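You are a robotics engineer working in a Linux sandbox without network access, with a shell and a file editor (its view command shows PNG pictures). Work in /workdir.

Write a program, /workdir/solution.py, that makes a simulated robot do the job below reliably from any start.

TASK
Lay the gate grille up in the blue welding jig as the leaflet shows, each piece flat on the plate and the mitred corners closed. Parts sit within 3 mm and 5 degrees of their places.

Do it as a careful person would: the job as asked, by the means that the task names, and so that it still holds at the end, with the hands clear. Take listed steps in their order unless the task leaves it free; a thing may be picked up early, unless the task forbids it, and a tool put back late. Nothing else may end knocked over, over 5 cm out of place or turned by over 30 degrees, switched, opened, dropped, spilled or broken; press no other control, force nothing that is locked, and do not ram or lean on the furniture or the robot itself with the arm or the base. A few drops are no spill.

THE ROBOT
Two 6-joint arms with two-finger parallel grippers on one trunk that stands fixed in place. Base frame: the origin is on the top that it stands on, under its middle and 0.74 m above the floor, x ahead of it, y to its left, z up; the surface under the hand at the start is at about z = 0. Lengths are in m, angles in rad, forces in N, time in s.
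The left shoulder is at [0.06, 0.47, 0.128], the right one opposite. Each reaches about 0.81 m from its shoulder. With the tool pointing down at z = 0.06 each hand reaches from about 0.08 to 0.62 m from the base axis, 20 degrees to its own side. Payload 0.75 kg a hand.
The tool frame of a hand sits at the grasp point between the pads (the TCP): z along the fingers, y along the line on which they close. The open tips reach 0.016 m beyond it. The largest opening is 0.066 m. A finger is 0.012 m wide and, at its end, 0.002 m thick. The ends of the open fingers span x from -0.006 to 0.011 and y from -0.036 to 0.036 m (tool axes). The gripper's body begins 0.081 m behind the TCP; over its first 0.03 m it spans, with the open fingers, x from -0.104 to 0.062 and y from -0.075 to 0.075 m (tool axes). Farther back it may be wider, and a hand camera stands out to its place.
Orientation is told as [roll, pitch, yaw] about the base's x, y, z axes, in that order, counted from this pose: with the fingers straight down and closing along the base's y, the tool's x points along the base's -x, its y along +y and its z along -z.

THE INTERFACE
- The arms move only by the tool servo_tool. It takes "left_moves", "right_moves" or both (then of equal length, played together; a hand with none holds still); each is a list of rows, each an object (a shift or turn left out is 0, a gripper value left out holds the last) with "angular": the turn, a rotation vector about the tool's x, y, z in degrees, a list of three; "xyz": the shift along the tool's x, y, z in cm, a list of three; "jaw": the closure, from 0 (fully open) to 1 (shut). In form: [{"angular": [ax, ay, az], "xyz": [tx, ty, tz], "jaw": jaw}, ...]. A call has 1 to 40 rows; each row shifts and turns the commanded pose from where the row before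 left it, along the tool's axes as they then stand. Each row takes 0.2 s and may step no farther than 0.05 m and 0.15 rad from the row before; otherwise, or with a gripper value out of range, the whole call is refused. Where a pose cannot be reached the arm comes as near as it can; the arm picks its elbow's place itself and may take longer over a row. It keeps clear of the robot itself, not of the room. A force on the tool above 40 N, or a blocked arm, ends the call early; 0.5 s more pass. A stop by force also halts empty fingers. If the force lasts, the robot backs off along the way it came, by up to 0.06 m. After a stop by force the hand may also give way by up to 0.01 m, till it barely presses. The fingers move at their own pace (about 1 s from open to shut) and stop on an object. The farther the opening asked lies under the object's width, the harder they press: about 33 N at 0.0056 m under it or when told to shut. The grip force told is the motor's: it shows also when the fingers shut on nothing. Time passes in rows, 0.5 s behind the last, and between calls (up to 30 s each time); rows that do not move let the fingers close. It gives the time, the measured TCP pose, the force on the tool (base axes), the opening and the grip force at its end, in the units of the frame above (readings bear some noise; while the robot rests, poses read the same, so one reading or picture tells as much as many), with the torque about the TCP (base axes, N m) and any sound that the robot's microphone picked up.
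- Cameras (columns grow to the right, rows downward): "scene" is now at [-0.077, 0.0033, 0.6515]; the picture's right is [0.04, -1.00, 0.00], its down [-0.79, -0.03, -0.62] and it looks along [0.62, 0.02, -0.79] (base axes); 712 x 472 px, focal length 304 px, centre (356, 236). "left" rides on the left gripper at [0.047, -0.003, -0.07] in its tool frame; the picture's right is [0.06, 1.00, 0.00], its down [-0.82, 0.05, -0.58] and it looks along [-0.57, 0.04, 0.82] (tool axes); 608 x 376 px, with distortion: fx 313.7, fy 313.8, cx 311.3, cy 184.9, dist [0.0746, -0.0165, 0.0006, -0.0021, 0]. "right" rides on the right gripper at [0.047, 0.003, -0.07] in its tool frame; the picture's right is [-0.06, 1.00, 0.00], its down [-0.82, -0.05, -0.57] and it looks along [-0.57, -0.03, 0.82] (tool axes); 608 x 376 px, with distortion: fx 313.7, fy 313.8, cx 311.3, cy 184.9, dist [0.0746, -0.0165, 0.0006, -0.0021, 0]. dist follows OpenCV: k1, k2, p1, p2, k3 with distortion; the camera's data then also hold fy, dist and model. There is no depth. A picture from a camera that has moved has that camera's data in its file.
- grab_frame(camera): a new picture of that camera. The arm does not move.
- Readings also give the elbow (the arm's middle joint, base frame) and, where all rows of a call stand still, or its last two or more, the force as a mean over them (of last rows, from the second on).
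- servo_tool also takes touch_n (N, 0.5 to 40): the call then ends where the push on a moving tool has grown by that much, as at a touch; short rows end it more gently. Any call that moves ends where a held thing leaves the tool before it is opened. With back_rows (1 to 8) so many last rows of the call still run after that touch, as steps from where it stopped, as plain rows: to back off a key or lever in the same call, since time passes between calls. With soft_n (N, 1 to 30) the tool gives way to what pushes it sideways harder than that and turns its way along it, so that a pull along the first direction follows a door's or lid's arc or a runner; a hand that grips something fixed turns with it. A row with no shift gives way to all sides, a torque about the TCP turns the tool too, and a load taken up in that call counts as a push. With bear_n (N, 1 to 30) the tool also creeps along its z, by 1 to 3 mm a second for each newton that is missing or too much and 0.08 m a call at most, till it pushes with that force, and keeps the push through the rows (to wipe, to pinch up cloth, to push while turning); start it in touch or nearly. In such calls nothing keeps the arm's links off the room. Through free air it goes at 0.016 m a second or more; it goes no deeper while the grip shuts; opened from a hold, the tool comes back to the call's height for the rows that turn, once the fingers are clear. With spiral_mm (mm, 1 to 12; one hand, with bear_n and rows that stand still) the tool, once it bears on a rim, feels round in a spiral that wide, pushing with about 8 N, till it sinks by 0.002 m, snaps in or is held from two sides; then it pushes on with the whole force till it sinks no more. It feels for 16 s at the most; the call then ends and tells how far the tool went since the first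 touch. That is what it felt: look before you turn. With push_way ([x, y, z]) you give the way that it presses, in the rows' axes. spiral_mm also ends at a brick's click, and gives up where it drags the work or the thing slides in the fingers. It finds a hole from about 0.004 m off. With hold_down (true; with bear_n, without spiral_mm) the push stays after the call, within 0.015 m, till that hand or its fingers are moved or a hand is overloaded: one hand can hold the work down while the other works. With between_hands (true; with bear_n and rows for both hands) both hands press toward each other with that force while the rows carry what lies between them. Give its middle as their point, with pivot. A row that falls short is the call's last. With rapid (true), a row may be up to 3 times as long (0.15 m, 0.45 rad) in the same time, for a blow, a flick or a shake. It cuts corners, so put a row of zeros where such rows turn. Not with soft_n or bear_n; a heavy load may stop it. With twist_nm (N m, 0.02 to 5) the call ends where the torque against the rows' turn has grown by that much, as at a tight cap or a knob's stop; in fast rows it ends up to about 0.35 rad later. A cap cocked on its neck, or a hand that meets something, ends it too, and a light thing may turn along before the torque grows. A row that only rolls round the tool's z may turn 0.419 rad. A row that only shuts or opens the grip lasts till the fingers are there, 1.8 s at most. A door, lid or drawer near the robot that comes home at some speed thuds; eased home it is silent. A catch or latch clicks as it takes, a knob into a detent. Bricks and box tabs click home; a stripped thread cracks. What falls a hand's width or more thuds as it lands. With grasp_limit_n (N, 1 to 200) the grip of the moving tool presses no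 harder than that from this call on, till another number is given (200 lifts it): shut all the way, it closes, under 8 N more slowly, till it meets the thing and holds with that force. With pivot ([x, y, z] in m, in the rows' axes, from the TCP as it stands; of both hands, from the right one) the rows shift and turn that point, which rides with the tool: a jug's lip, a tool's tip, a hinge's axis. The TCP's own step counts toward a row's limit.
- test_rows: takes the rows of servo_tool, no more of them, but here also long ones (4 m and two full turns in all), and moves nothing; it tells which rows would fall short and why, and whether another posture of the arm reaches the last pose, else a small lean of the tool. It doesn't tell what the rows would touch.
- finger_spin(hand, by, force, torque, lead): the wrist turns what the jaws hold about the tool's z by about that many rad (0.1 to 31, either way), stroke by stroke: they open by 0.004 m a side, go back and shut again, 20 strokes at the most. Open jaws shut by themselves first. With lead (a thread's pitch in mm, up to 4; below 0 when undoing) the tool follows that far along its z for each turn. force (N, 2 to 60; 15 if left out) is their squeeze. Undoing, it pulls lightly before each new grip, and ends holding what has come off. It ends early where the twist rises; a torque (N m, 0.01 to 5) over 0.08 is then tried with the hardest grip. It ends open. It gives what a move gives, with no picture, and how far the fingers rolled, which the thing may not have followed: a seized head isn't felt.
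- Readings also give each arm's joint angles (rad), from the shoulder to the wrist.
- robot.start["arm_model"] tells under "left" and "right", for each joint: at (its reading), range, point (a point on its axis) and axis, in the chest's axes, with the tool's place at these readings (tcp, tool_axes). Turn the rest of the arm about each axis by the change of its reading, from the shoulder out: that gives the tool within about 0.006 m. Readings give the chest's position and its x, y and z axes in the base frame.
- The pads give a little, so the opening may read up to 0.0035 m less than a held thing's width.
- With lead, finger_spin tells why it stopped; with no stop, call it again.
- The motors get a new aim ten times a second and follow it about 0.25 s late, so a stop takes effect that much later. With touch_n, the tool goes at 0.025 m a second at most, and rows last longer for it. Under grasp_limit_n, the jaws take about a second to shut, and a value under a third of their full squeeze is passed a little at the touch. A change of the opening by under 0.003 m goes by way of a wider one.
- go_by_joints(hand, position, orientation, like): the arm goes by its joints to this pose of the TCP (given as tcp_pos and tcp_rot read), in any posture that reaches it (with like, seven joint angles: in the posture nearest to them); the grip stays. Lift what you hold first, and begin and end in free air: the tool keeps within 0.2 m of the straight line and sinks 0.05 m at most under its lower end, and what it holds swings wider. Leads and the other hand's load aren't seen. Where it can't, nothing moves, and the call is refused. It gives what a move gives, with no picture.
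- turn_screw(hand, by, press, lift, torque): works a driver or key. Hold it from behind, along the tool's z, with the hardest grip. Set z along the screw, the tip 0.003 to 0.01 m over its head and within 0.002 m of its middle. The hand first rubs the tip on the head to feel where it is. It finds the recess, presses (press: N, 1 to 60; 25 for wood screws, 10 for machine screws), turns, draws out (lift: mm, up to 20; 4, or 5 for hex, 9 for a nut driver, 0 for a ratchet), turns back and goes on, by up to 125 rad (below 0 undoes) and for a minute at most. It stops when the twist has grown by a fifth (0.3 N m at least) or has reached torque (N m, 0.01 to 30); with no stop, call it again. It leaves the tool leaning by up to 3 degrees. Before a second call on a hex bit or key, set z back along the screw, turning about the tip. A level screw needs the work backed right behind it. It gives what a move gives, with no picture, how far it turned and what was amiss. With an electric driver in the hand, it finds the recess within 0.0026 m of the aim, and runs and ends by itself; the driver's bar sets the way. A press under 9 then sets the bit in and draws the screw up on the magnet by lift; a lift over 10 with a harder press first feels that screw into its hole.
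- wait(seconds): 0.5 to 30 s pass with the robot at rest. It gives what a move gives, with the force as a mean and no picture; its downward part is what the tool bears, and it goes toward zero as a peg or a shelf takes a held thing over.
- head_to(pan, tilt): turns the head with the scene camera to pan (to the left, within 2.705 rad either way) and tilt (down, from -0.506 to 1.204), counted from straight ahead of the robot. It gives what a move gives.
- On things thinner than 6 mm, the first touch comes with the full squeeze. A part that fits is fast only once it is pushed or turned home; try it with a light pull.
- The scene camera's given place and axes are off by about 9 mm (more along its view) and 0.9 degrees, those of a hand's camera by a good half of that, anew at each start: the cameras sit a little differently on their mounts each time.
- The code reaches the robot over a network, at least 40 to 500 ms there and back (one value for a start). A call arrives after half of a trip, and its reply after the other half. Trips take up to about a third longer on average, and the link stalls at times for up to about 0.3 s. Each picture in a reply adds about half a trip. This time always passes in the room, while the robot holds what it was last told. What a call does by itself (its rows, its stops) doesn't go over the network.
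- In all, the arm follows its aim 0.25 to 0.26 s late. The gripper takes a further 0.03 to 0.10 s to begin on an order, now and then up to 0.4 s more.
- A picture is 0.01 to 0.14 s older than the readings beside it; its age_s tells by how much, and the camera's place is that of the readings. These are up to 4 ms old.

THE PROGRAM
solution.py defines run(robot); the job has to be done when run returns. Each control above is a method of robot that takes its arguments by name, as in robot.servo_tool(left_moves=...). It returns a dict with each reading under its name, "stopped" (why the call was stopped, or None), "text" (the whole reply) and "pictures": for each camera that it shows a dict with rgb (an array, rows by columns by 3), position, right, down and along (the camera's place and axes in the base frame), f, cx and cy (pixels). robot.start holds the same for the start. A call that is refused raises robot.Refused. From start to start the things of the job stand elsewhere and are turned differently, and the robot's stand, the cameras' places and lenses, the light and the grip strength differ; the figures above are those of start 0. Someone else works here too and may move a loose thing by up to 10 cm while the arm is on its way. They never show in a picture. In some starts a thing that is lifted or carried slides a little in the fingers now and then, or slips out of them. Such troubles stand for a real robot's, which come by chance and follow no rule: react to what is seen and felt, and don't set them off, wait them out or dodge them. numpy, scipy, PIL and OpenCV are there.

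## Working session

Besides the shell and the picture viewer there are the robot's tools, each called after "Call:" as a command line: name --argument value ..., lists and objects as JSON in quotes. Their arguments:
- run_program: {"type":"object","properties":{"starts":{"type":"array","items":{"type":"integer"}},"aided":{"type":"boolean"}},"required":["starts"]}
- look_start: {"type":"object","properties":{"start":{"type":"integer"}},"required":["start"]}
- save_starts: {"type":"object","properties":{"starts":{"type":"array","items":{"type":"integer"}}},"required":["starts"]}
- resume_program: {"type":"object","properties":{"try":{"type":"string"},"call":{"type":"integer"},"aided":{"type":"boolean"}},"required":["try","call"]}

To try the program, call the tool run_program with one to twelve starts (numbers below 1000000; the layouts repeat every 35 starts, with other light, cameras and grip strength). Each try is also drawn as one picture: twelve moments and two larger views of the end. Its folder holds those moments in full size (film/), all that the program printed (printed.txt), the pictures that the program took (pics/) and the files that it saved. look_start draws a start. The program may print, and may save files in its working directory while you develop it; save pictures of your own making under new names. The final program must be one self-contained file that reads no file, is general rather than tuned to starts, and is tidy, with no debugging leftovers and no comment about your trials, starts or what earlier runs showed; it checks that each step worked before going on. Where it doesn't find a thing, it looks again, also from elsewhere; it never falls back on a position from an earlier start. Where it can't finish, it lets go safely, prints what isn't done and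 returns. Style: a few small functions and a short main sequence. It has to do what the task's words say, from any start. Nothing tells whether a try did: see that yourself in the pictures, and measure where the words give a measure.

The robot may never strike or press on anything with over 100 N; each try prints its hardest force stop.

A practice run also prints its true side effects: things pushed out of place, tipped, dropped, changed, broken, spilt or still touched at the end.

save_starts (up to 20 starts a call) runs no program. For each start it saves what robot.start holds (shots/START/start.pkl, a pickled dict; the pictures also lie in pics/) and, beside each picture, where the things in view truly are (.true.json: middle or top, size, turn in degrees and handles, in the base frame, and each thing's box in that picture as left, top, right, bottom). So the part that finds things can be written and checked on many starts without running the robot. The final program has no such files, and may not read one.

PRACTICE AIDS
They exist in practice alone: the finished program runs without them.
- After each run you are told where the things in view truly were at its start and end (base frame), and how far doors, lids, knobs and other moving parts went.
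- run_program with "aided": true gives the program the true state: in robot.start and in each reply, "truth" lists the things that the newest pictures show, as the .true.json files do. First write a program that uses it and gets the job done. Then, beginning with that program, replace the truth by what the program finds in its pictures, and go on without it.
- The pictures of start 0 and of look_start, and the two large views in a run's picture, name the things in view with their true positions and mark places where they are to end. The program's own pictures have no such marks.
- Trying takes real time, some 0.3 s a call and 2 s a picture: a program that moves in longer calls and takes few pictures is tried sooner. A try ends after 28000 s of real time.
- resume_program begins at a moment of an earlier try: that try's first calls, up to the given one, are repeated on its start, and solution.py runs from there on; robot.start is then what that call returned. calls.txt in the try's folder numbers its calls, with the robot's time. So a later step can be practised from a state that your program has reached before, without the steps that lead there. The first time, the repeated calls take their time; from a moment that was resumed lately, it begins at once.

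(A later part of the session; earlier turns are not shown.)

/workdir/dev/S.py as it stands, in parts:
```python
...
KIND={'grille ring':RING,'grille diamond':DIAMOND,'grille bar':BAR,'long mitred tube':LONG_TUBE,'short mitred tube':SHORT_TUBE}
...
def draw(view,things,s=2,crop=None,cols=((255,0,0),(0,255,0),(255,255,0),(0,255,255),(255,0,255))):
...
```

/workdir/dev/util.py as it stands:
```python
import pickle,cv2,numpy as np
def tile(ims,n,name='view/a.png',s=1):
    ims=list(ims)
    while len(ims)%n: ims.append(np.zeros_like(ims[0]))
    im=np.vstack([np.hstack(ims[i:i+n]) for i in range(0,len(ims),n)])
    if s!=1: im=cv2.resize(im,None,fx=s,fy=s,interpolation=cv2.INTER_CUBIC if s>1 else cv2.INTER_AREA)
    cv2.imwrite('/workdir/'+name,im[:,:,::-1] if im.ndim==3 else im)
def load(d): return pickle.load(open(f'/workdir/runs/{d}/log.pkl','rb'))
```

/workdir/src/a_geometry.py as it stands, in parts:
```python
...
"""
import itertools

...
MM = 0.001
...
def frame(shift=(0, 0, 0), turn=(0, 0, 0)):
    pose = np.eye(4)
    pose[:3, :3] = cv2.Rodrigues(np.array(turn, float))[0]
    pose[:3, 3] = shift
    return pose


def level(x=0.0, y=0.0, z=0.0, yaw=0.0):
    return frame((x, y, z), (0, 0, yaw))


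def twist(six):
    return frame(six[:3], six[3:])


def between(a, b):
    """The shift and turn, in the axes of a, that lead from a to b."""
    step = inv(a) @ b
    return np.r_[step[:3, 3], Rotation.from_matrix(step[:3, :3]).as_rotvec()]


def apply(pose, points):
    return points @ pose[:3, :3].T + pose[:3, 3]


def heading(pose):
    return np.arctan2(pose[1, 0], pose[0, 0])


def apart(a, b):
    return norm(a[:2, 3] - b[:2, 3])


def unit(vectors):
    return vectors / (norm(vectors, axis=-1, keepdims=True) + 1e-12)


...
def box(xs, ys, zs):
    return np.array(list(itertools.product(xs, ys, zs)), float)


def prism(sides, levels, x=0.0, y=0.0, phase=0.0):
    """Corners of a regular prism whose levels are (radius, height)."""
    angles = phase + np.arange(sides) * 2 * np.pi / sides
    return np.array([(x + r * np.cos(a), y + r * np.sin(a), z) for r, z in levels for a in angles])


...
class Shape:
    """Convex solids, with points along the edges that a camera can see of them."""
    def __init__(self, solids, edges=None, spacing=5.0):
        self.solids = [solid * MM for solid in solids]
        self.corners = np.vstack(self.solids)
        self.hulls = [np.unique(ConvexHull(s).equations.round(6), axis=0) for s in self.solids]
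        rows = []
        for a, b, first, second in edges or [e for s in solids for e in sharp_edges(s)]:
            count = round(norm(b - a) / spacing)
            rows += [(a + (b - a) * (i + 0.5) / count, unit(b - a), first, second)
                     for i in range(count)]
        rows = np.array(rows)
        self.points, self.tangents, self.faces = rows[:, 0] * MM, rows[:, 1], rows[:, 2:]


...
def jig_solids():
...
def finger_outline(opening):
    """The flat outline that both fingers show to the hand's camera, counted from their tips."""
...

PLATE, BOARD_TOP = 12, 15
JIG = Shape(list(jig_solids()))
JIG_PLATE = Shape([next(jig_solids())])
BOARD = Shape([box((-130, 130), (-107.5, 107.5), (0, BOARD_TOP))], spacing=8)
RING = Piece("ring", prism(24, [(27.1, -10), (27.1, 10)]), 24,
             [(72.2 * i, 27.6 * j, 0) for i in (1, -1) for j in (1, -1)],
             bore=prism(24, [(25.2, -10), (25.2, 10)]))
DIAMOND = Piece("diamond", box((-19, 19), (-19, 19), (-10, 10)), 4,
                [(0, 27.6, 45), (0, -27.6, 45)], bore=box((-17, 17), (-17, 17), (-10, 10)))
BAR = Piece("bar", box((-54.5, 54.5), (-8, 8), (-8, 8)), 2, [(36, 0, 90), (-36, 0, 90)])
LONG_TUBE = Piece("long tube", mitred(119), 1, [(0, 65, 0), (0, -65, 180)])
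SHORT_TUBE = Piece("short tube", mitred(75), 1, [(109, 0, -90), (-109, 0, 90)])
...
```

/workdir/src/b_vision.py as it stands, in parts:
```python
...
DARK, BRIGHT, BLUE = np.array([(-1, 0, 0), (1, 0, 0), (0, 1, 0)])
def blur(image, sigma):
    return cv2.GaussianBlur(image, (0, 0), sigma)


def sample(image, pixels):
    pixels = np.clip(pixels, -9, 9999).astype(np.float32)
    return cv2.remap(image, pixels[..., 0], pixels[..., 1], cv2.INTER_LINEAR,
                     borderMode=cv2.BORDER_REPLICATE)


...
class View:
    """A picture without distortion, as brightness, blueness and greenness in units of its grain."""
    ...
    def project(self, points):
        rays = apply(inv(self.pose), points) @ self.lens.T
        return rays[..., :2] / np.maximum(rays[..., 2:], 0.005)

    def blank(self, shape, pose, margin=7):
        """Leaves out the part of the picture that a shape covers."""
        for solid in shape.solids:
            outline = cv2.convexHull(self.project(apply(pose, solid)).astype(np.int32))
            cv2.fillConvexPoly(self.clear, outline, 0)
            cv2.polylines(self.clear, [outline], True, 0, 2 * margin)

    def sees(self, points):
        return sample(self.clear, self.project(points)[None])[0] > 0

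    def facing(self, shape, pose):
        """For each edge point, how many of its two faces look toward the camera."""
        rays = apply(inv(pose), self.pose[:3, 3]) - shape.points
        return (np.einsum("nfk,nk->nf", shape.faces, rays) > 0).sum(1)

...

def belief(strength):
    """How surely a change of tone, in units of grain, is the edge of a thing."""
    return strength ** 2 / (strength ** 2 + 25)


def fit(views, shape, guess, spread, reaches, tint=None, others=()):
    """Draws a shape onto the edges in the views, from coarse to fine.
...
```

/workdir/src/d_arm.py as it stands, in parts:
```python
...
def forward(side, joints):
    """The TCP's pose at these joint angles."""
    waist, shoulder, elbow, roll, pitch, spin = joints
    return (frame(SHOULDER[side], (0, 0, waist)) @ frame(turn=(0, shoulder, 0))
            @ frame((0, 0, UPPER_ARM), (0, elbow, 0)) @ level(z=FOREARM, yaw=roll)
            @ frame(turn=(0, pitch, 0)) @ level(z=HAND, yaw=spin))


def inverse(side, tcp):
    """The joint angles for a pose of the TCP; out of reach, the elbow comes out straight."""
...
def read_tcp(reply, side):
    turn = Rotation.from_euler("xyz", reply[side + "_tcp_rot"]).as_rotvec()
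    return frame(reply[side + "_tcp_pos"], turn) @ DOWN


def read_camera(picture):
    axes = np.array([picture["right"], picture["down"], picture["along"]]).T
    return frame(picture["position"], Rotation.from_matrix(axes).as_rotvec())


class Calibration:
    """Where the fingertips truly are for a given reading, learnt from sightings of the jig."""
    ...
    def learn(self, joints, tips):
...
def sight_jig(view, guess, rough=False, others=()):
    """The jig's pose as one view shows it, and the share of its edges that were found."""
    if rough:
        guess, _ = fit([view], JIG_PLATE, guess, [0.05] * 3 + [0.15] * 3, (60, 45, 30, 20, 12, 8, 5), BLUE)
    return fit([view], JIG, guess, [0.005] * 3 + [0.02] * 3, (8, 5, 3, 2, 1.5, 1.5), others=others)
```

```bash
cd /workdir/src; python3 - <<'E'
s=open('a_geometry.py').read()
s=s.replace("            count = round(norm(b - a) / spacing)\n","            count = round(min(norm(b - a), np.sqrt(25 * norm(b - a))) / spacing)\n")
s=s.replace("JIG_PLATE = Shape([next(jig_solids())])","JIG_PLATE = Shape([next(jig_solids())], spacing=2)")
s=s.replace("(0, BOARD_TOP))], spacing=8)","(0, BOARD_TOP))], spacing=2)\nLEAFLET = Shape([np.vstack([box((-97, 97), (-210, 210), (0,)), box((0,), (-210, 210), (265,))])], spacing=3)")
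open('a_geometry.py','w').write(s)
s=open('b_vision.py').read()
s=s.replace('''

def belief(strength):''','''
    def onto_plane(self, points, height):
        """Where the rays through these points meet a level plane."""
        rays = points - self.pose[:3, 3]
        return (self.pose[:3, 3] + rays * (height - self.pose[2, 3]) / rays[:, 2:])[:, :2]

    def edge_maps(self, middle, cells, step, tint=None):
        """For 16 directions, how edge-like each cell of a level grid around the middle looks."""
        line = np.arange(-cells, cells + 1) * step
        pixels = self.project(middle + np.stack(np.meshgrid(line, line, 0, indexing="ij"), -1)[:, :, 0])
        zoom = max(1, norm(pixels[cells, cells] - pixels[cells + 1, cells + 1]) / 1.4)
        tones = sample(blur(self.tones, 0.4 * zoom), pixels) / self.grain
        slope_x, slope_y = 2 * np.array(np.gradient(tones, axis=(0, 1)))
        changes = np.array([slope_x * np.cos(a) + slope_y * np.sin(a)
                            for a in np.arange(8, dtype=np.float32) * np.pi / 8])
        if tint is None:
            changes = np.tile(np.sqrt(np.einsum("...k,...k", changes, changes)), (2, 1, 1))
        else:
            changes = np.concatenate([-changes @ tint, changes @ tint])
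        maps = belief(np.maximum(changes - abs(np.roll(changes, 4, 0)), 0))
        return np.where(sample(self.clear, pixels), 255 * maps, 40).astype(np.uint8)


def belief(strength):''')
s+='''

def scan(views, shape, poses, middle, reach, step, tint=None):
    """Slides each pose over the table within reach of the middle; gives (score, pose), best first."""
    half, margin = round(reach / step), round((2 * abs(shape.corners).max() + 0.03) / step)
    scores = np.zeros((len(poses), 2 * half + 1, 2 * half + 1), np.float32)
    for view in views:
        maps = view.edge_maps(middle, half + margin, step, tint)
        windows = sliding_window_view(maps, scores.shape[1:], axis=(1, 2))
        for score, pose in zip(scores, level(*middle[:2]) @ poses):
            faces = shape.faces @ pose[:3, :3].T
            upper = faces[..., 2].max(1) > 0.75
            index = np.flatnonzero((view.facing(shape, pose) > 0) & (upper | (tint is None)))
            points = apply(pose, shape.points[index])
            flat = view.onto_plane(points, middle[2])
            along = view.onto_plane(points + MM * shape.tangents[index] @ pose[:3, :3].T, middle[2]) - flat
            across = along[:, ::-1] * (1, -1)
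            across *= np.where((across * faces[index].sum(1)[:, :2]).sum(1) < 0, -1, 1)[:, None]
            ways = np.rint(np.arctan2(across[:, 1], across[:, 0]) * 8 / np.pi).astype(int)
            rows, columns = np.clip(np.rint((flat - middle[:2]) / step) + margin, 0, 2 * margin).astype(int).T
            weights = np.where(upper[index], 1, 0.4).astype(np.float32)
            score += np.einsum("n,nij->ij", weights / weights.sum(), windows[ways, rows, columns])
    best, which = scores.max(0), scores.argmax(0)
    peaks = np.argwhere(best == cv2.dilate(best, np.ones((3, 3))))
    return sorted(((best[i, j] / 255 / len(views),
                    level(*middle[:2] + step * (np.array([i, j]) - half)) @ poses[which[i, j]])
                   for i, j in peaks), key=lambda hit: -hit[0])[:40]
'''
open('b_vision.py','w').write(s)
E
cd /workdir/dev; cat > t2.py <<'E'
from S import *
ims=[]
for s in (36,44,45,49,50,52,55,57,61,63,69):
    L=load('006_start%d'%s)
    l=[l for l in L if l[0]=='pic' and l[2]=='survey'][0];tr=l[5]
    v=View(l[3],read_camera(l[3]));t=time.time()
    yaws=np.array([level(yaw=a) for a in np.arange(0,np.pi,.05)])
    hits=scan([v],JIG_PLATE,yaws,np.array([.3,0,.012]),.4,.006,BLUE)
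    T,f=fit([v],JIG_PLATE,hits[0][1],[.02,.02,.008,.01,.01,.1],(6,4,2),BLUE)
    T,f=fit([v],JIG,T,[.02,.02,.008,.01,.01,.1],(2,1.5,1,1))
    J=level(*T[:2,3],0,heading(T));v.pose=J@inv(T)@v.pose
    hb=scan([v],BOARD,yaws,np.array([.3,0,.015]),.65,.006,BRIGHT);B=[]
    for sc,T in hb:
        if all(apart(T,o[1])>.2 for o in B) and T[0,3]<.5 and len(B)<3: B.append((sc,fit([v],BOARD,T,[.02,.02,1e-4,1e-4,1e-4,.1],(3,2,1.5,1))[0]))
    print(s,'%.1fs'%(time.time()-t),v.grain*100,'%.2f %.2f %.2f'%(hits[0][0],hits[1][0],f),(J[:2,3]-tr[0]['centre'][:2])*1000,round(np.degrees(heading(J)),1),tr[0]['yaw'],*['%.2f %s %.1f'%(b[0],(b[1][:2,3]-J[:2,3]+tr[0]['centre'][:2])*1000,np.degrees(heading(b[1]))) for b in B])
    ims.append(draw(v,[(JIG,J)]+[(BOARD,b[1]) for b in B[:2]]+[(LEAFLET,level(J[0,3]+.215,J[1,3]))],2,([.38,0,.05],900,520)))
tile(ims[2:6],2)
import json
print([t for t in json.load(open(glob.glob('../shots/10/pics/*scene*.true.json')[0])) if 'grille' not in t['name'] and 'mitred' not in t['name']])
E
time python3 t2.py
```

```text
36 0.5s [2.8 1.3 1. ] 0.86 0.52 0.71 [7.3 4.6] 89.9 -90.0 0.65 [334.3 416.3] 89.2 0.62 [ 333.1 -186.7] 89.8
44 0.5s [2.7 1.1 0.7] 0.96 0.49 0.70 [15.3 -6.1] 174.9 -5.0 0.78 [334.5 307.2] 90.0 0.74 [ 334.6 -288.2] 90.0
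45 0.5s [2.4 1.1 0.7] 0.90 0.49 0.77 [14.7  6. ] 90.3 -90.0 0.73 [ 335.2 -337. ] 90.5 0.71 [333.8 259. ] 90.2
49 0.5s [3.  1.4 0.9] 0.87 0.47 0.68 [12.3 -2.3] 89.7 -90.0 0.73 [ 282.9 -188. ] 89.6 0.64 [285.3 407.2] 90.2
50 0.5s [2.  0.9 0.6] 0.94 0.58 0.72 [17.1 19.4] 89.5 -90.0 0.84 [328.8 -74.5] 88.8 0.76 [335.1 517.2] 92.1 0.42 [ 369.5 -632.9] -0.7
52 0.5s [3.4 1.5 1.1] 0.86 0.47 0.67 [15.8  2. ] 89.6 -90.0 0.67 [336.8 308.7] 89.9 0.63 [ 331.7 -286.4] 89.6
55 0.4s [1.9 0.8 0.5] 0.95 0.52 0.79 [4.7 2.1] 91.0 -90.0 0.79 [ 338.7 -338.4] 90.5 0.79 [329.4 257.9] 90.9
57 0.4s [1.8 0.8 0.5] 0.93 0.55 0.81 [16.8 -0.3] 89.6 -90.0 0.81 [ 332.6 -288.1] 89.2 0.78 [337.3 307.5] 89.9
61 0.5s [2.5 1.  0.7] 0.92 0.51 0.77 [15.5 -4.4] 89.8 -90.0 0.77 [ 332.6 -287.2] 89.7 0.62 [330.5 317.4] 91.7 0.31 [  75.5 -241.3] -0.1
63 0.5s [3.5 1.7 1.1] 0.86 0.56 0.66 [  5.6 -12.4] 86.8 87.0 0.64 [ 337.4 -188.7] 89.0 0.57 [335.1 405.6] 89.8
69 0.4s [2.8 1.3 0.9] 0.91 0.47 0.72 [11.1 10.3] 93.6 93.0 0.72 [ 334.7 -286.5] 90.2 0.57 [333.6 310.1] 90.8Traceback (most recent call last):
  File "/workdir/dev/t2.py", line 19, in <module>
    print([t for t in json.load(open(glob.glob('../shots/10/pics/*scene*.true.json')[0])) if 'grille' not in t['name'] and 'mitred' not in t['name']])
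                                                                                                             ~^^^^^^^^
TypeError: string indices must be integers, not 'str'

real	0m6.465s
user	0m6.261s
sys	0m0.437s
```

View /workdir/view/a.png

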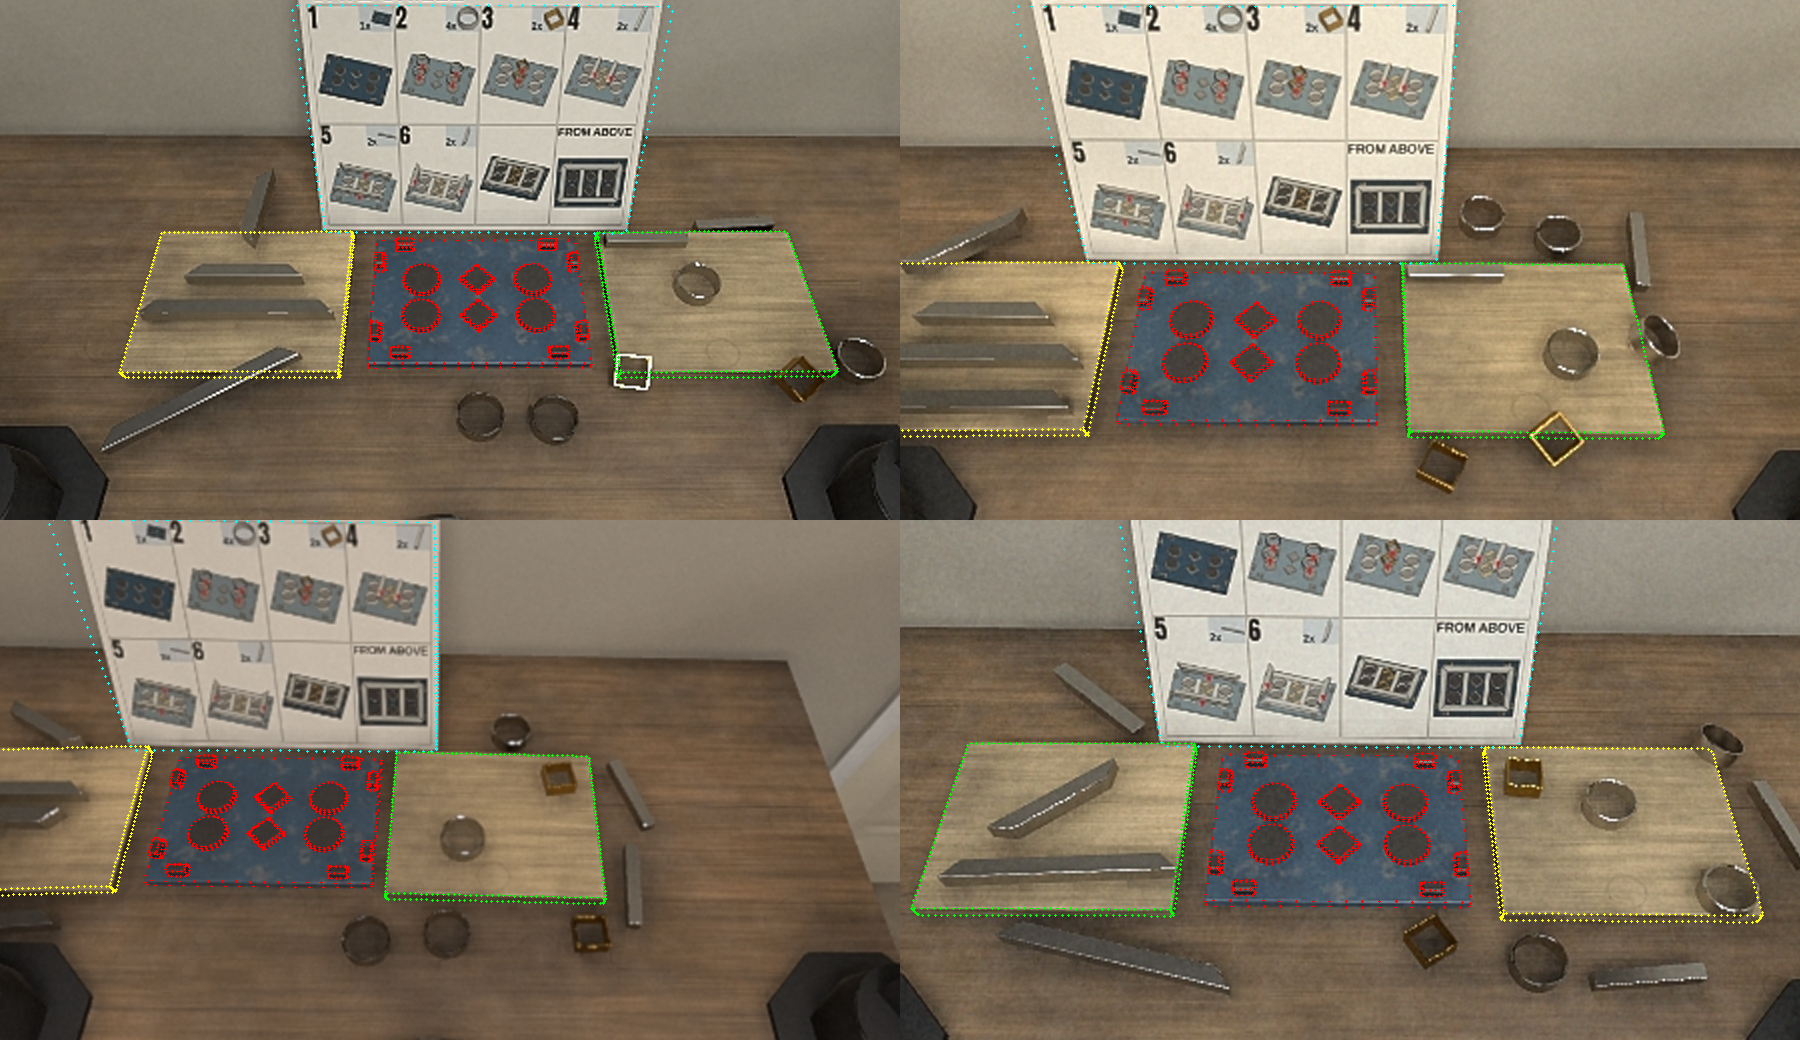

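```bash
cd /workdir/src; cat > c_find.py <<'E'


# ---------------------------------------------------------------- finding things

FLAT = np.array([0.02, 0.02, 1e-4, 1e-4, 1e-4, 0.1])


def find_flat(view, shape, tint, count=1):
    """The clearest places, anywhere on the table, of a flat thing that stands out by a tint."""
    turns = np.array([level(yaw=yaw) for yaw in np.arange(0, np.pi, 0.05)])
    poses = []
    for score, pose in scan([view], shape, turns, np.array([0.3, 0, 0.014]), 0.65, 0.006, tint):
        if score > 0.3 and all(apart(pose, other) > 0.2 for other in poses):
            poses.append(pose)
    return [fit([view], shape, pose, FLAT, (4, 3, 2, 1), tint)[0] for pose in poses[:count]]


def resting(piece, turn, floor):
    """The piece, turned so, with its lowest corner at the height of the floor."""
    return level(z=floor - apply(turn, piece.corners)[:, 2].min()) @ turn


def postures(piece, yaws, floors, leans):
    """Ways in which a piece may lie: flat on a floor, or leaning from the table onto an edge."""
    rolls = (0, np.pi / 2, -np.pi / 2) if piece.turns == 1 else (0,)
    ways = np.arange(0, 2 * np.pi, np.pi / 4) if piece.hollow else (np.pi / 2, -np.pi / 2)
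    slope = BOARD_TOP * MM / piece.length
    poses = []
    for yaw, roll in itertools.product(yaws, rolls):
        turn = level(yaw=yaw) @ frame(turn=(roll, 0, 0))
        poses += [resting(piece, turn, floor) for floor in floors]
        poses += [resting(piece, frame(turn=slope * lean * level(yaw=yaw + way)[:3, 0]) @ turn, 0)
                  for lean in leans for way in ways]
    return np.array(poses)


def all_yaws(piece, step):
    count = int(np.ceil(np.pi * piece.length / piece.turns / step / 2)) if piece is not RING else 1
    return np.arange(count) * 2 * np.pi / piece.turns / count
E
cd ../dev; cat > t3.py <<'E'
from S import *
D=[]
for s in (36,44,45,49,50,52,55,57,61,63,69):
    L=load('006_start%d'%s)
    l=[l for l in L if l[0]=='pic' and l[2]=='survey'][0];tr=l[5]
    v=View(l[3],read_camera(l[3]))
    T,f=fit([v],JIG,find_flat(v,JIG_PLATE,BLUE)[0],[.02,.02,.008,.01,.01,.1],(2,1.5,1,1))
    J=level(*tr[0]['centre'][:2],0,heading(T));v.pose=J@inv(T)@v.pose
    D.append((s,v,tr,J,find_flat(v,BOARD,BRIGHT,2)))
if __name__=='__main__':
  for tx in(0,20,40,60):
    for hz in(255,265,275):
        LF=Shape([np.vstack([box((-97, 97), (-210, 210), (0,)), box((tx,), (-210, 210), (hz,))])], spacing=3)
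        R=[fit([v],LF,level(np.mean([b[0,3] for b in B])+.215,np.mean([b[1,3] for b in B])),[.02,.02,.002,.005,.005,.05],(12,8,5,3,2),BRIGHT) for s,v,tr,J,B in D]
        print(tx,hz,np.mean([r[1] for r in R]).round(2),np.array([r[0][0,3] for r in R])*1000)
  for s,v,tr,J,B in D[:6]:
    t0=time.time();out=[]
    v.blank(JIG_PLATE,J,2)
    for k in LEAFLET_ORDER:
      for tint in ([None] if k.hollow else [None,BLUE]):
        P=postures(k,all_yaws(k,.003),[.007],[1.1] if k.hollow else [])
        H=sorted([h for x in(.19,.45) for y in np.arange(-.52,.7,.26) for h in scan([v],k,P,np.array([x,y,.027]),.13,.003 if not k.hollow else .002,tint)],key=lambda h:-h[0])
        C=[np.array(t['centre'][:2]) for t in tr if KIND.get(t['name']) is k];A=[(np.array(t['centre'][:2]),t['size'][0]/2) for t in tr if t['name'] in KIND]
        tp=[max([h[0] for h in H if norm(h[1][:2,3]-c)<.02]+[0]) for c in C]
        fp=[h for h in H if all(norm(h[1][:2,3]-c)>r+.01 for c,r in A)][0]
        out.append('%s %s/%d%s'%(k.name[0],(np.array(tp)*100).astype(int),fp[0]*100,(fp[1][:2,3]*100).astype(int)))
    print(s,'%.0fs'%(time.time()-t0),*out)
E
time python3 t3.py
```

```text
0 255 0.51 [554.3 555.5 554.5 504.6 554.6 555.1 554.5 555.8 555.4 555.3 555.4]
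0 265 0.51 [554.2 555.  554.4 504.8 554.5 554.7 554.4 555.6 554.9 554.9 555.1]
0 275 0.48 [554.4 555.4 554.4 504.9 554.7 555.  554.5 555.7 555.2 555.3 555.4]
20 255 0.64 [554.2 554.9 554.1 504.1 554.4 554.5 554.1 555.3 554.8 554.9 554.8]
20 265 0.56 [554.4 555.5 554.5 504.3 554.6 555.  554.4 555.7 555.4 555.4 555.3]
20 275 0.55 [554.5 555.8 554.7 504.6 554.7 555.2 554.7 555.8 555.6 555.6 555.5]
40 255 0.59 [553.  553.  552.4 502.3 553.2 552.7 552.2 553.1 552.8 553.4 553.1]
40 265 0.6 [553.8 554.  553.2 503.3 554.2 553.4 553.1 553.7 553.8 554.3 553.6]
40 275 0.79 [554.5 554.6 554.1 504.1 554.7 554.7 554.  554.8 555.  555.3 554.7]
60 255 0.48 [551.  555.9 553.8 504.3 553.7 555.4 554.9 554.3 555.5 555.1 555.2]
60 265 0.65 [547.7 554.6 549.8 505.1 553.2 556.2 552.  552.2 554.7 547.9 555.3]
60 275 0.55 [551.8 553.5 551.5 487.  551.7 553.6 551.6 537.4 553.3 552.6 553.6]
36 5s r [45 40 42 40]/53[51 -5] d [67 76]/60[52 -1] b [56 65]/69[51 -9] b [52 62]/38[37 -2] l [63 60]/61[55 -9] l [64 56]/39[31 -2] s [48 54]/65[51 -9] s [43 42]/40[51 -9]
44 5s r [53 65 53 43]/52[53 -6] d [78 70]/55[ 53 -12] b [65 64]/61[ 52 -20] b [67 68]/42[ 48 -15] l [69 67]/52[54 25] l [73 72]/46[ 53 -20] s [66 74]/54[ 50 -20] s [69 67]/48[ 48 -19]
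45 5s r [62 53 49 50]/52[ 53 -10] d [67 69]/53[ 53 -23] b [58 68]/63[ 56 -22] b [57 66]/43[ 35 -17] l [72 63]/55[ 33 -21] l [75 63]/41[44  5] s [69 52]/57[ 48 -24] s [65 57]/41[44  9]
49 5s r [35 53 48 47]/52[47 -3] d [74 60]/57[48 -1] b [59 65]/66[ 49 -10] b [54 67]/41[31 -2] l [57 56]/59[ 50 -10] l [58 58]/40[27 -2] s [54 44]/64[46 -9] s [55 45]/39[24 -2]
50 5s r [50 45 52 49]/54[52  5] d [77 72]/58[52  6] b [71 65]/70[52  0] b [74 68]/43[48  0] l [59 54]/68[55  0] l [63 65]/43[53 44] s [72 54]/71[51  0] s [66 59]/45[ 42 -55]
52 5s r [34 43 44 51]/44[53 -5] d [69 66]/51[ 55 -12] b [62 50]/59[ 51 -20] b [60 51]/36[23  3] l [55 51]/48[ 52 -22] l [58 53]/39[ 51 -20] s [69 54]/51[ 37 -16] s [62 52]/39[ 50 -20]
real	0m39.482s
user	0m38.894s
sys	0m0.780s
```

```bash
cd /workdir/src; python3 - <<'E'
s=open('a_geometry.py').read()
s=s.replace("LEAFLET = Shape([np.vstack([box((-97, 97), (-210, 210), (0,)), box((0,), (-210, 210), (265,))])], spacing=3)",
'''LEAFLET = Shape([np.vstack([box((-93, 97), (-210, 210), (0,)), box((42,), (-210, 210), (274,))])],
                spacing=3)
ROOM = Shape([box((90, 500), (-2000, 2000), (-500, 2000)), box((-2000, 500), (-2000, 2000), (-500, 0))])
ARM_BASE = Shape([prism(8, [(115, 0), (115, 12)], phase=np.pi / 8), prism(12, [(62, 0), (62, 170)])])
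POLE = Shape([prism(8, [(55, 0), (55, 30)]), prism(8, [(35, 0), (35, 700)])])''')
s=s.replace('''

PLATE, BOARD_TOP''','''

@functools.cache
def hand_points(opening):
    """Points on the gripper, counted from its fingertips, each with the room that it needs."""
    points = []
    for rise, side, across in itertools.product((0, 4, 8, 13, 20, 28, 40, 60), (1, -1), (-1, 0, 1)):
        half = opening / MM / 2
        points += [(across * (5 + 0.365 * rise), side * (half + 0.1 * rise), -rise, 0),
                   (across * (5 + 0.2 * rise), side * (half + 1.8 + 0.44 * rise), -rise, 0)]
    body = np.vstack([box(np.linspace(-108, 58, 6), np.linspace(-75, 75, 6), (-95, -150)),
                      box((30, 65), (-22, 22), (-75,)), box((-50, 50), (-50, 50), (-200, -260))])
    return np.vstack([points, np.c_[body, np.full(len(body), 8)]]) * MM


PLATE, BOARD_TOP''').replace("import itertools","import functools\nimport itertools")
open('a_geometry.py','w').write(s)
s=open('c_find.py').read()
s=s.replace('''

def resting(''','''

def find_leaflet(view):
    fits = [fit([view], LEAFLET, level(x, y), [0.1, 0.1, 0.002, 0.005, 0.005, 0.1], (30, 20, 12, 6, 3, 2), BRIGHT)
            for x in (0.45, 0.55, 0.65) for y in np.arange(-0.3, 0.31, 0.1)]
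    return max(fits, key=lambda result: result[1])[0]


def resting(''')
s+='''

def distance_to(points, things):
    """How far each point lies outside the nearest of the things, given as (shape, pose)."""
    nearest = np.full(len(points), 1.0)
    for shape, pose in things:
        local = apply(inv(pose), points)
        close = ((local > shape.corners.min(0) - 0.04) & (local < shape.corners.max(0) + 0.04)).all(1)
        for hull in shape.hulls if close.any() else ():
            nearest[close] = np.minimum(nearest[close], (local[close] @ hull[:, :3].T + hull[:, 3]).max(1))
    return nearest


def overlaps(piece, pose, things):
    core = np.vstack([piece.points * 0.8, piece.points * 0.3])
    return (distance_to(apply(pose, core), things) < 0).mean() > 0.1


def candidates(view, piece, known):
    """Where the scene picture may show such a piece, apart from known things, best first."""
    step = 0.002 if piece.hollow else 0.003
    poses = postures(piece, all_yaws(piece, 0.003), [0.007], [1.3] * piece.hollow)
    hits = [hit for x in (0.19, 0.45) for y in np.arange(-0.65, 0.7, 0.26)
            for hit in scan([view], piece, poses, np.array([x, y, 0.027]), 0.13, step, None if piece.hollow else BLUE)]
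    chosen = []
    for score, pose in sorted(hits, key=lambda hit: -hit[0])[:100]:
        if not overlaps(piece, pose, known + chosen):
            chosen.append((piece, pose))
            yield pose
'''
open('c_find.py','w').write(s)
E
cat > e_motion.py <<'E'


# ---------------------------------------------------------------- moving an arm

OPEN = 0.066
LIMITS = np.array([(-2.6, -1.0, 0.36, -1.45, 0.4, -2.9), (2.6, 2.0, 2.8, 1.45, 2.1, 2.9)])


class Trouble(Exception):
    """A step did not work out."""


def to_polar(side, tips):
    """Bearing, radius, height, lean (two values) and spin of the hand, as seen from its shoulder."""
    x, y, _ = tips[:3, 3] - SHOULDER[side]
    local = level(yaw=-np.arctan2(y, x)) @ tips @ DOWN
    lean = np.array([-local[1, 2], local[0, 2], 0]) / np.sinc(np.arccos(min(local[2, 2], 1)) / np.pi)
    return np.array([np.arctan2(y, x), np.hypot(x, y), tips[2, 3], *lean[:2],
                     heading(frame(turn=-lean) @ local)])


def from_polar(side, polar):
    bearing, radius, height, lean_x, lean_y, spin = polar
    return (level(*SHOULDER[side][:2], 0, bearing) @ frame((radius, 0, height), (lean_x, lean_y, 0))
            @ level(yaw=spin) @ DOWN)


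def steps(start, end, sizes):
    count = int(np.ceil((abs(end - start) / sizes).max()))
    return [start + (end - start) * (i + 1) / count for i in range(count)]


def raised(pose, height):
    return level(z=height) @ pose


class Arm:
    """One arm, addressed by where its fingertips truly are."""

    def __init__(self, robot, side):
        self.robot, self.side, self.reply = robot, side, robot.start
        self.calibration, self.eye = Calibration(side), None
        self.aim, self.opening = read_tcp(self.reply, side), OPEN
        self.lead, self.sag = np.zeros(6), np.zeros(6)
        self.home = from_polar(side, (1.1 * np.sign(SHOULDER[side][1]), 0.28, 0.25, 0, 0, 0))

    @property
    def joints(self):
        return inverse(self.side, read_tcp(self.reply, self.side))

    @property
    def tips(self):
        return self.calibration.tips(self.joints)

    @property
    def gap(self):
        return self.reply[self.side + "_opening"]

    def reaches(self, tips):
        joints = self.calibration.joints(tips)
        return bool((joints > LIMITS[0]).all() and (joints < LIMITS[1]).all())

    def rows(self, aims):
        moves = [between(a, b) for a, b in zip([self.aim] + aims, aims)]
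        return {self.side + "_moves": [
            {"xyz": (move[:3] * 100).tolist(), "angular": np.degrees(move[3:]).tolist(),
             "jaw": 1 - self.opening / OPEN} for move in moves]}

    def send(self, aims, **options):
        for first in range(0, len(aims), 40):
            batch = aims[first:first + 40]
            self.reply = self.robot.servo_tool(**self.rows(batch), **options)
            self.aim = batch[-1]
            if self.reply["stopped"] or "short by" in self.reply["text"]:
                self.aim, self.lead, self.sag = read_tcp(self.reply, self.side), np.zeros(6), np.zeros(6)
                raise Trouble(f"the {self.side} arm stopped: {self.reply['stopped'] or 'out of reach'}")

    def rebase(self):
        """In free air: makes the robot's commanded pose the one that the rows count from."""
        self.reply = self.robot.go_by_joints(
            hand=self.side, position=self.aim[:3, 3].tolist(), like=list(self.reply[self.side + "_joint angles"]),
            orientation=Rotation.from_matrix((self.aim @ DOWN)[:3, :3]).as_euler("xyz").tolist())

    def follow(self, path, **options):
        """Goes through the poses, commanding each joint ahead by what friction and load hold back."""
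        aims, last = [], self.joints
        for tips in path:
            joints = self.calibration.joints(tips)
            friction = np.array([2.5, 22 * norm(tips[:2, 3] - SHOULDER[self.side][:2]), 6, 3.5, 4, 3]) * MM
            self.lead, last = np.clip(self.lead + (joints - last) / 0.001, -1, 1), joints
            aim, before = forward(self.side, joints + self.sag + self.lead * friction), ([self.aim] + aims)[-1]
            aims += [before @ twist(part) for part in steps(0, between(before, aim), [0.028] * 3 + [0.085] * 3)]
        self.send(aims + aims[-1:], **options)
        self.sag = np.clip(self.sag + 0.6 * (last - self.joints), -0.03, 0.03)

    def line(self, goal, pace=0.015, **options):
        start = self.tips
        self.follow([start @ twist(part) for part in steps(0, between(start, goal), [pace] * 3 + [0.07] * 3)],
                    **options)

    def grip(self, opening):
        self.opening = opening
        self.send([self.aim] * 2)

    def routes(self, start, goal):
        """Ways to swing round the shoulder, from the most direct to ones drawn in and raised."""
        a, b = to_polar(self.side, start), to_polar(self.side, goal)
        for height, radius in itertools.product((0, 0.16), (None, 0.5, 0.42, 0.34, 0.27, 0.21)):
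            corners = np.array([a, a, b, b])
            if radius:
                corners[1:3, 1] = np.clip(corners[1:3, 1], min(radius, 0.25), radius)
            corners[1:3, 2] = np.maximum(corners[1:3, 2], height)
            sizes = np.array([0.026 / max(corners[1:3, 1].max(), 0.33), 0.026, 0.026, 0.08, 0.08, 0.08])
            yield [from_polar(self.side, polar) for p, q in zip(corners, corners[1:])
                   for polar in steps(p, q, sizes)] or [goal]

    def accepts(self, path):
        """Whether the robot itself sees no limit or self-collision along the path."""
        path = path[::-1][::len(path) // 39 + 1][::-1]
        aims = [forward(self.side, self.calibration.joints(tips)) for tips in path]
        return "every row is in reach" in self.robot.test_rows(**self.rows(aims))["text"]

    def picture(self):
        return self.robot.grab_frame(camera=self.side)["pictures"][self.side]

    def find_eye(self):
        """Finds from the fingers' outline how the camera truly sits on the hand."""
        picture, outline = self.picture(), finger_outline(self.gap)
        self.eye = View(picture, inv(read_tcp(self.reply, self.side) @ TIPS) @ read_camera(picture))
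        pose, found = fit([self.eye], outline, np.eye(4), [0.006] * 3 + [0.01] * 3,
                          (60, 40, 25, 15, 8, 4, 2, 2), DARK)
        self.eye.pose = inv(pose) @ self.eye.pose
        self.eye.blank(outline, np.eye(4))
        return found > 0.7

    def view(self):
        view = View(self.picture(), self.tips @ self.eye.pose)
        view.blank(finger_outline(self.gap), self.tips)
        return view
E
cat > f_bench.py <<'E'


# ---------------------------------------------------------------- the workbench

class Part:
    def __init__(self, piece, pose):
        self.piece, self.pose, self.place = piece, pose, None


class Bench:
    """What is known to lie where, and the two arms that work among it."""

    def __init__(self, robot):
        self.robot, self.arms = robot, [Arm(robot, side) for side in SHOULDER]
        self.jig, self.boards, self.furniture, self.parts = None, [], [], []
        self.head_error = np.eye(4)

    def pieces(self, without=None):
        return [(part.piece, part.pose) for part in self.parts if part is not without]

    def fixtures(self):
        return self.furniture + [(JIG, self.jig)] + [(BOARD, pose) for pose in self.boards]

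    def room(self, poses, points, without=None):
        """The least clearance, over these poses, of points that ride with them."""
        world = np.vstack([apply(pose, points[:, :3]) for pose in poses])
        gaps = distance_to(world, self.fixtures() + self.pieces(without)).reshape(len(poses), -1)
        return (gaps - points[:, 3]).min()

    def route(self, arm, start, goal, points, without=None):
        return next((path for path in arm.routes(start, goal)
                     if all(map(arm.reaches, path)) and self.room(path, points, without) > 0), None)

    def travel(self, arm, goal):
        """Takes an empty hand through free air; tells whether there was a way."""
        self.park(arm)
        path = self.route(arm, arm.tips, goal, hand_points(OPEN))
        if not path or not arm.accepts(path):
            return False
        arm.follow(path)
        return True

    def park(self, working=None):
        for arm in self.arms:
            if arm is not working and apart(arm.tips, arm.home) > 0.05:
                path = self.furniture and self.route(arm, arm.tips, arm.home, hand_points(OPEN))
                arm.follow(path or list(arm.routes(arm.tips, arm.home))[-2])

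    def overview(self, pan=0.0):
        self.park()
        self.robot.head_to(pan=pan, tilt=1.0)
        picture = self.robot.grab_frame(camera="scene")["pictures"]["scene"]
        return View(picture, read_camera(picture) @ self.head_error)


def viewpoints(arm, points, distance, earlier):
    """Poses from which the hand's camera sees the points, unlike the earlier views, best first."""
    middle, now = points.mean(0), to_polar(arm.side, arm.tips)
    focus = apply(arm.eye.pose, distance * unit(np.array([0, -0.2, 1])))
    bearing = to_polar(arm.side, frame(middle) @ DOWN)[0]
    choices = []
    for spin, lean in itertools.product(np.arange(-2.8, 2.9, 0.35), (0, -0.25, 0.25)):
        tips = level(*middle, bearing + spin) @ frame(turn=(0, lean, 0)) @ DOWN @ frame(-focus)
        sight = unit(middle - apply(tips, arm.eye.pose[:3, 3]))
        alike = max([sight @ unit(middle - view.pose[:3, 3]) for view in earlier] + [0.78])
        if arm.reaches(tips):
            seen = arm.eye.sees(apply(inv(tips), middle + 1.15 * (points - middle))).mean()
            choices.append((15 * alike - 8 * seen + abs(lean) + 0.15 * abs(spin - now[5]) + 0.1 * abs(spin), tips))
    return [tips for _, tips in sorted(choices, key=lambda choice: choice[0])]


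def look_at(bench, arm, points, distance, earlier=()):
    for tips in viewpoints(arm, points, distance, earlier):
        if bench.room([tips], hand_points(OPEN)) > 0.02 and bench.travel(arm, tips):
            return arm.view()
    raise Trouble("no place to look from")


def survey(bench):
    """Finds the jig, the boards and the leaflet, and levels the scene camera on the jig."""
    for pan in (0, 0.3, -0.3):
        view = bench.overview(pan)
        for guess in find_flat(view, JIG_PLATE, BLUE):
            pose, found = fit([view], JIG, guess, [0.02, 0.02, 0.008, 0.01, 0.01, 0.1], (2, 1.5, 1, 1))
            if found > 0.4:
                bench.jig = level(*pose[:2, 3], 0, heading(pose))
                bench.head_error = inv(view.pose) @ bench.jig @ inv(pose) @ view.pose
                view.pose = view.pose @ bench.head_error
                bench.boards, leaflet = find_flat(view, BOARD, BRIGHT, 2), find_leaflet(view)
                bench.furniture = [(ROOM, level(leaflet[0, 3])), (LEAFLET, leaflet), (POLE, level())]
                bench.furniture += [(ARM_BASE, level(*point[:2])) for point in SHOULDER.values()]
                return
    raise Trouble("the jig is not to be seen")


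def calibrate(bench, arm):
    """Learns the arm's errors by looking at the jig from several sides."""
    arm.rebase()
    known_eye, views = arm.find_eye(), []
    near = unit(SHOULDER[arm.side] - bench.jig[:3, 3]) * (1, 1, 0)
    for distance, shift in ((0.26, 0.02), (0.2, 0.04), (0.17, 0.06), (0.19, 0), (0.24, 0.03), (0.2, 0.02)):
        views.append(look_at(bench, arm, bench.jig[None, :3, 3] + shift * near, distance, views))
        if not known_eye:
            known_eye = arm.find_eye()
            continue
        pose, found = sight_jig(views[-1], bench.jig, rough=True)
        if found > 0.4:
            arm.calibration.learn(arm.joints, bench.jig @ inv(pose) @ arm.tips)
        if len(arm.calibration.sightings) == 4:
            return
    if len(arm.calibration.sightings) < 2:
        raise Trouble(f"the {arm.side} hand's camera does not make out the jig")
E
cat > z_log.py <<'E'


import pickle, time, traceback
np.set_printoptions(precision=1, suppress=True, linewidth=200)
U = np.r_[[1000] * 3, [57.3] * 3]
LOG, NOTES, STATE = [], [], dict(clock=0, truth=None, pics=0, calls=0)
def note(*a): NOTES.append('%6.1f c%d p%d ' % (STATE['clock'], STATE['calls'], STATE['pics']) + ' '.join(map(str, a)))
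class Spy:
    def __init__(s, r): s._r = r; s.start = r.start; s.Refused = r.Refused
    def __getattr__(s, name):
        def call(**k):
            r = getattr(s._r, name)(**k); STATE['calls'] += 1
            STATE['clock'] = r.get('clock', STATE['clock'])
            if name == 'grab_frame':
                STATE['pics'] += 1; STATE['truth'] = r.get('truth')
                p = r['pictures'][k['camera']]; p['id'] = STATE['pics']
                LOG.append(('pic', p['id'], k['camera'], {a: (cv2.imencode('.png', b)[1] if a == 'rgb' else b) for a, b in p.items()}, r.get('truth')))
            if r.get('stopped') or any(w in r.get('text', '') for w in ('short by', 'thud', 'sound', 'heard')):
                note('!!', name, r.get('stopped'), [l[:150] for l in r['text'].split('\n') if any(w in l for w in ('short by', 'thud', 'sound', 'heard'))][:2])
            return r
        return call
_vi = View.__init__
def _init(s, p, pose): _vi(s, p, pose); s.id = p.get('id'); s.gap = None
View.__init__ = _init
def pack(v): return (v.id, v.pose.copy(), v.gap)
def wrap(owner, name, after):
    old = owner[name] if isinstance(owner, dict) else getattr(owner, name)
    def new(*a, **k):
        t = time.process_time(); r = old(*a, **k); STATE['cpu'] = time.process_time() - t; after(r, *a, **k); return r
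    owner.__setitem__(name, new) if isinstance(owner, dict) else setattr(owner, name, new)
def _view(v, arm): v.gap = (arm.gap, arm.tips); LOG.append(('view', pack(v)))
wrap(Arm, 'view', _view)
wrap(Bench, 'overview', lambda v, b, *a: LOG.append(('view', pack(v))))
wrap(Arm, 'follow', lambda r, a, path, **k: LOG.append(('follow', a.side, len(path), path[-1], a.tips, a.sag.copy(), a.lead.copy(), a.calibration.joints(path[-1]) - a.joints, a.reply[a.side + '_contact_force'], STATE['clock'])))
wrap(Calibration, 'learn', lambda r, c, q, t: note('learn', c.side, between(c.tips(q), t) * U))
wrap(Arm, 'find_eye', lambda r, a: note('eye', a.side, r))
def logged(main):
    def run(robot):
        try: main(Spy(robot))
        except Exception: NOTES.append(traceback.format_exc()); print(traceback.format_exc()[-500:])
        NOTES.append('cpu %.0f' % time.process_time())
        pickle.dump(LOG, open('log.pkl', 'wb')); open('notes.txt', 'w').write('\n'.join(NOTES) + '\n')
    return run
E
cat > z_gather.py <<'E'
def main(robot):
    bench = Bench(robot)
    survey(bench)
    LOG.append(('bench', bench.jig, bench.boards, bench.furniture[1][1], bench.head_error))
    for arm in bench.arms: calibrate(bench, arm)
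    view = bench.overview()
    for shape, pose in bench.furniture[1:] + [(JIG_PLATE, bench.jig)]: view.blank(shape, pose, 1)
    known = []
    for piece in (LONG_TUBE, SHORT_TUBE, BAR, DIAMOND, RING):
        found = list(itertools.islice(candidates(view, piece, list(known)), len(piece.places) + (piece is not DIAMOND)))
        known += [(piece, p) for p in found[:len(piece.places)]]
        for pose in found:
            arm = bench.arms[int(pose[1, 3] < 0)]; views = []
            try:
                for _ in range(2): views.append(look_at(bench, arm, apply(pose, piece.points), 0.15 + 0.45 * piece.length, views))
                LOG.append(('inspect', piece.name, pose, [pack(v) for v in views]))
            except Trouble as t: note(t)
    print(STATE['clock'], len([n for n in NOTES if '!!' in n]))
run = logged(main)
E
cat [a-y]_*.py z_log.py z_gather.py > ../solution.py; cd ..; python3 -c "import solution"
```

```text
(no output)
```

Call:
run_program --starts '[79]' --aided true

```text
start 79: the program ran to its end; ended at 329 s after 145 calls; force stops 0; side effects: none; picture: runs/010_start79/film.png
truly, at the start (base frame, m): blue welding jig middle [0.273, 0.001, 0.012], turned -5.0 degrees; grille ring middle [0.174, -0.222, 0.01], turned -165.0 degrees; grille ring middle [0.283, -0.47, 0.01], turned 44.0 degrees; grille ring middle [0.259, -0.252, 0.025], turned -110.0 degrees; grille ring middle [0.338, -0.371, 0.025], turned -112.0 degrees; grille diamond middle [0.202, -0.341, 0.01], turned 11.0 degrees; grille diamond middle [0.414, -0.438, 0.018], turned -127.0 degrees; grille bar middle [0.51, -0.399, 0.008], turned 6.0 degrees; grille bar middle [0.423, -0.322, 0.023], turned -93.0 degrees; long mitred tube middle [0.162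, 0.274, 0.01], turned -67.0 degrees; long mitred tube middle [0.308, 0.305, 0.025], turned -90.0 degrees; short mitred tube middle [0.362, 0.305, 0.025], turned -90.0 degrees; short mitred tube middle [0.459, 0.306, 0.01], turned -86.0 degrees; ring board middle [0.335, -0.285, 0.008], turned -90.0 degrees; leaflet middle [0.55, 0.01, 0.133], turned -90.0 degrees; tube board middle [0.335, 0.305, 0.008], turned -90.0 degrees
truly, at the end (base frame, m): blue welding jig middle [0.273, 0.001, 0.012], turned -5.0 degrees; grille ring middle [0.174, -0.222, 0.01], turned -165.0 degrees; grille ring middle [0.283, -0.47, 0.01], turned 44.0 degrees; grille ring middle [0.259, -0.252, 0.025], turned -110.0 degrees; grille ring middle [0.338, -0.371, 0.025], turned -112.0 degrees; grille diamond middle [0.202, -0.341, 0.01], turned 11.0 degrees; grille diamond middle [0.414, -0.438, 0.018], turned -127.0 degrees; grille bar middle [0.51, -0.399, 0.008], turned 6.0 degrees; grille bar middle [0.423, -0.322, 0.023], turned -93.0 degrees; long mitred tube middle [0.162, 0.274, 0.01], turned -67.0 degrees; long mitred tube middle [0.308, 0.305, 0.025], turned -90.0 degrees; short mitred tube middle [0.362, 0.305, 0.025], turned -90.0 degrees; short mitred tube middle [0.459, 0.306, 0.01], turned -86.0 degrees; ring board middle [0.335, -0.285, 0.008], turned -90.0 degrees; leaflet middle [0.55, 0.01, 0.133], turned -90.0 degrees
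329.4 0
```

```bash
cd /workdir; cat runs/010_start79/notes.txt; du -sh runs/010_start79; df -h . | tail -1; cat >> dev/S.py <<'E'
PIECE={k.name:k for k in LEAFLET_ORDER}
class Run:
    def __init__(s,d):
        s.L=load(d);s.pics={l[1]:l for l in s.L if l[0]=='pic'};s.packs={l[1][0]:l[1] for l in s.L if l[0]=='view'}
        b=[l for l in s.L if l[0]=='bench']
        if b: s.jig,s.boards,s.leaflet,s.head=b[0][1:5]
    def pic(s,i): p=dict(s.pics[i][3]);p['rgb']=cv2.imdecode(p['rgb'],1);return p
    def truth(s,i): return s.pics[i][4] or []
    def view(s,pk):
        if isinstance(pk,int): pk=s.packs[pk]
        p=s.pic(pk[0]);v=View(p,pk[1]);v.id=pk[0]
        if pk[2]: v.blank(finger_outline(pk[2][0]),pk[2][1]);v.rgb=cv2.undistort(p['rgb'],v.lens,np.array(p['dist']));v.tips=pk[2][1]
        return v
    def get(s,t): return [l for l in s.L if l[0]==t]
E
cd dev; cat > t4.py <<'E'
from S import *
R=Run('010_start79');ims=[]
for l in R.get('inspect')[:12]:
    for pk in l[3]: ims.append(draw(R.view(pk),[(PIECE[l[1]],l[2])],.7))
tile(ims,4)
E=np.array([l[7] for l in R.get('follow')])*1000;print(E.mean(0),E.std(0));print(np.array([l[5] for l in R.get('follow')]).std(0)*1000)
E
python3 t4.py
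```

```text
  17.7 c6 p2 eye left True
  26.3 c9 p3 learn left [-0.  0. -0. -0.  0.  0.]
  32.8 c12 p4 learn left [-0.   0.   0.2  0.  -0.   0. ]
  44.7 c16 p5 learn left [-0.1 -0.1 -0.1 -0.   0.   0.1]
  47.6 c19 p6 learn left [ 0.1  0.1  0.  -0.  -0.2  0. ]
  48.7 c21 p7 eye right True
  68.7 c26 p8 learn right [-0.  0.  0.  0.  0.  0.]
  75.5 c29 p9 learn right [-0.   0.  -0.  -0.  -0.   0.1]
  87.2 c33 p10 learn right [-0.1 -0.3  0.  -0.  -0.1  0. ]
  90.2 c36 p11 learn right [ 0.3 -0.   0.  -0.1  0.   0. ]
cpu 15
29M	runs/010_start79
/dev/vda        252G  2.2G   79G   3% /
[ 0.2 -0.9 -0.7  0.1  0.1  0.2] [4.9 5.6 5.5 6.4 4.7 6.4]
[3.3 3.5 2.6 3.5 2.6 4.2]
```

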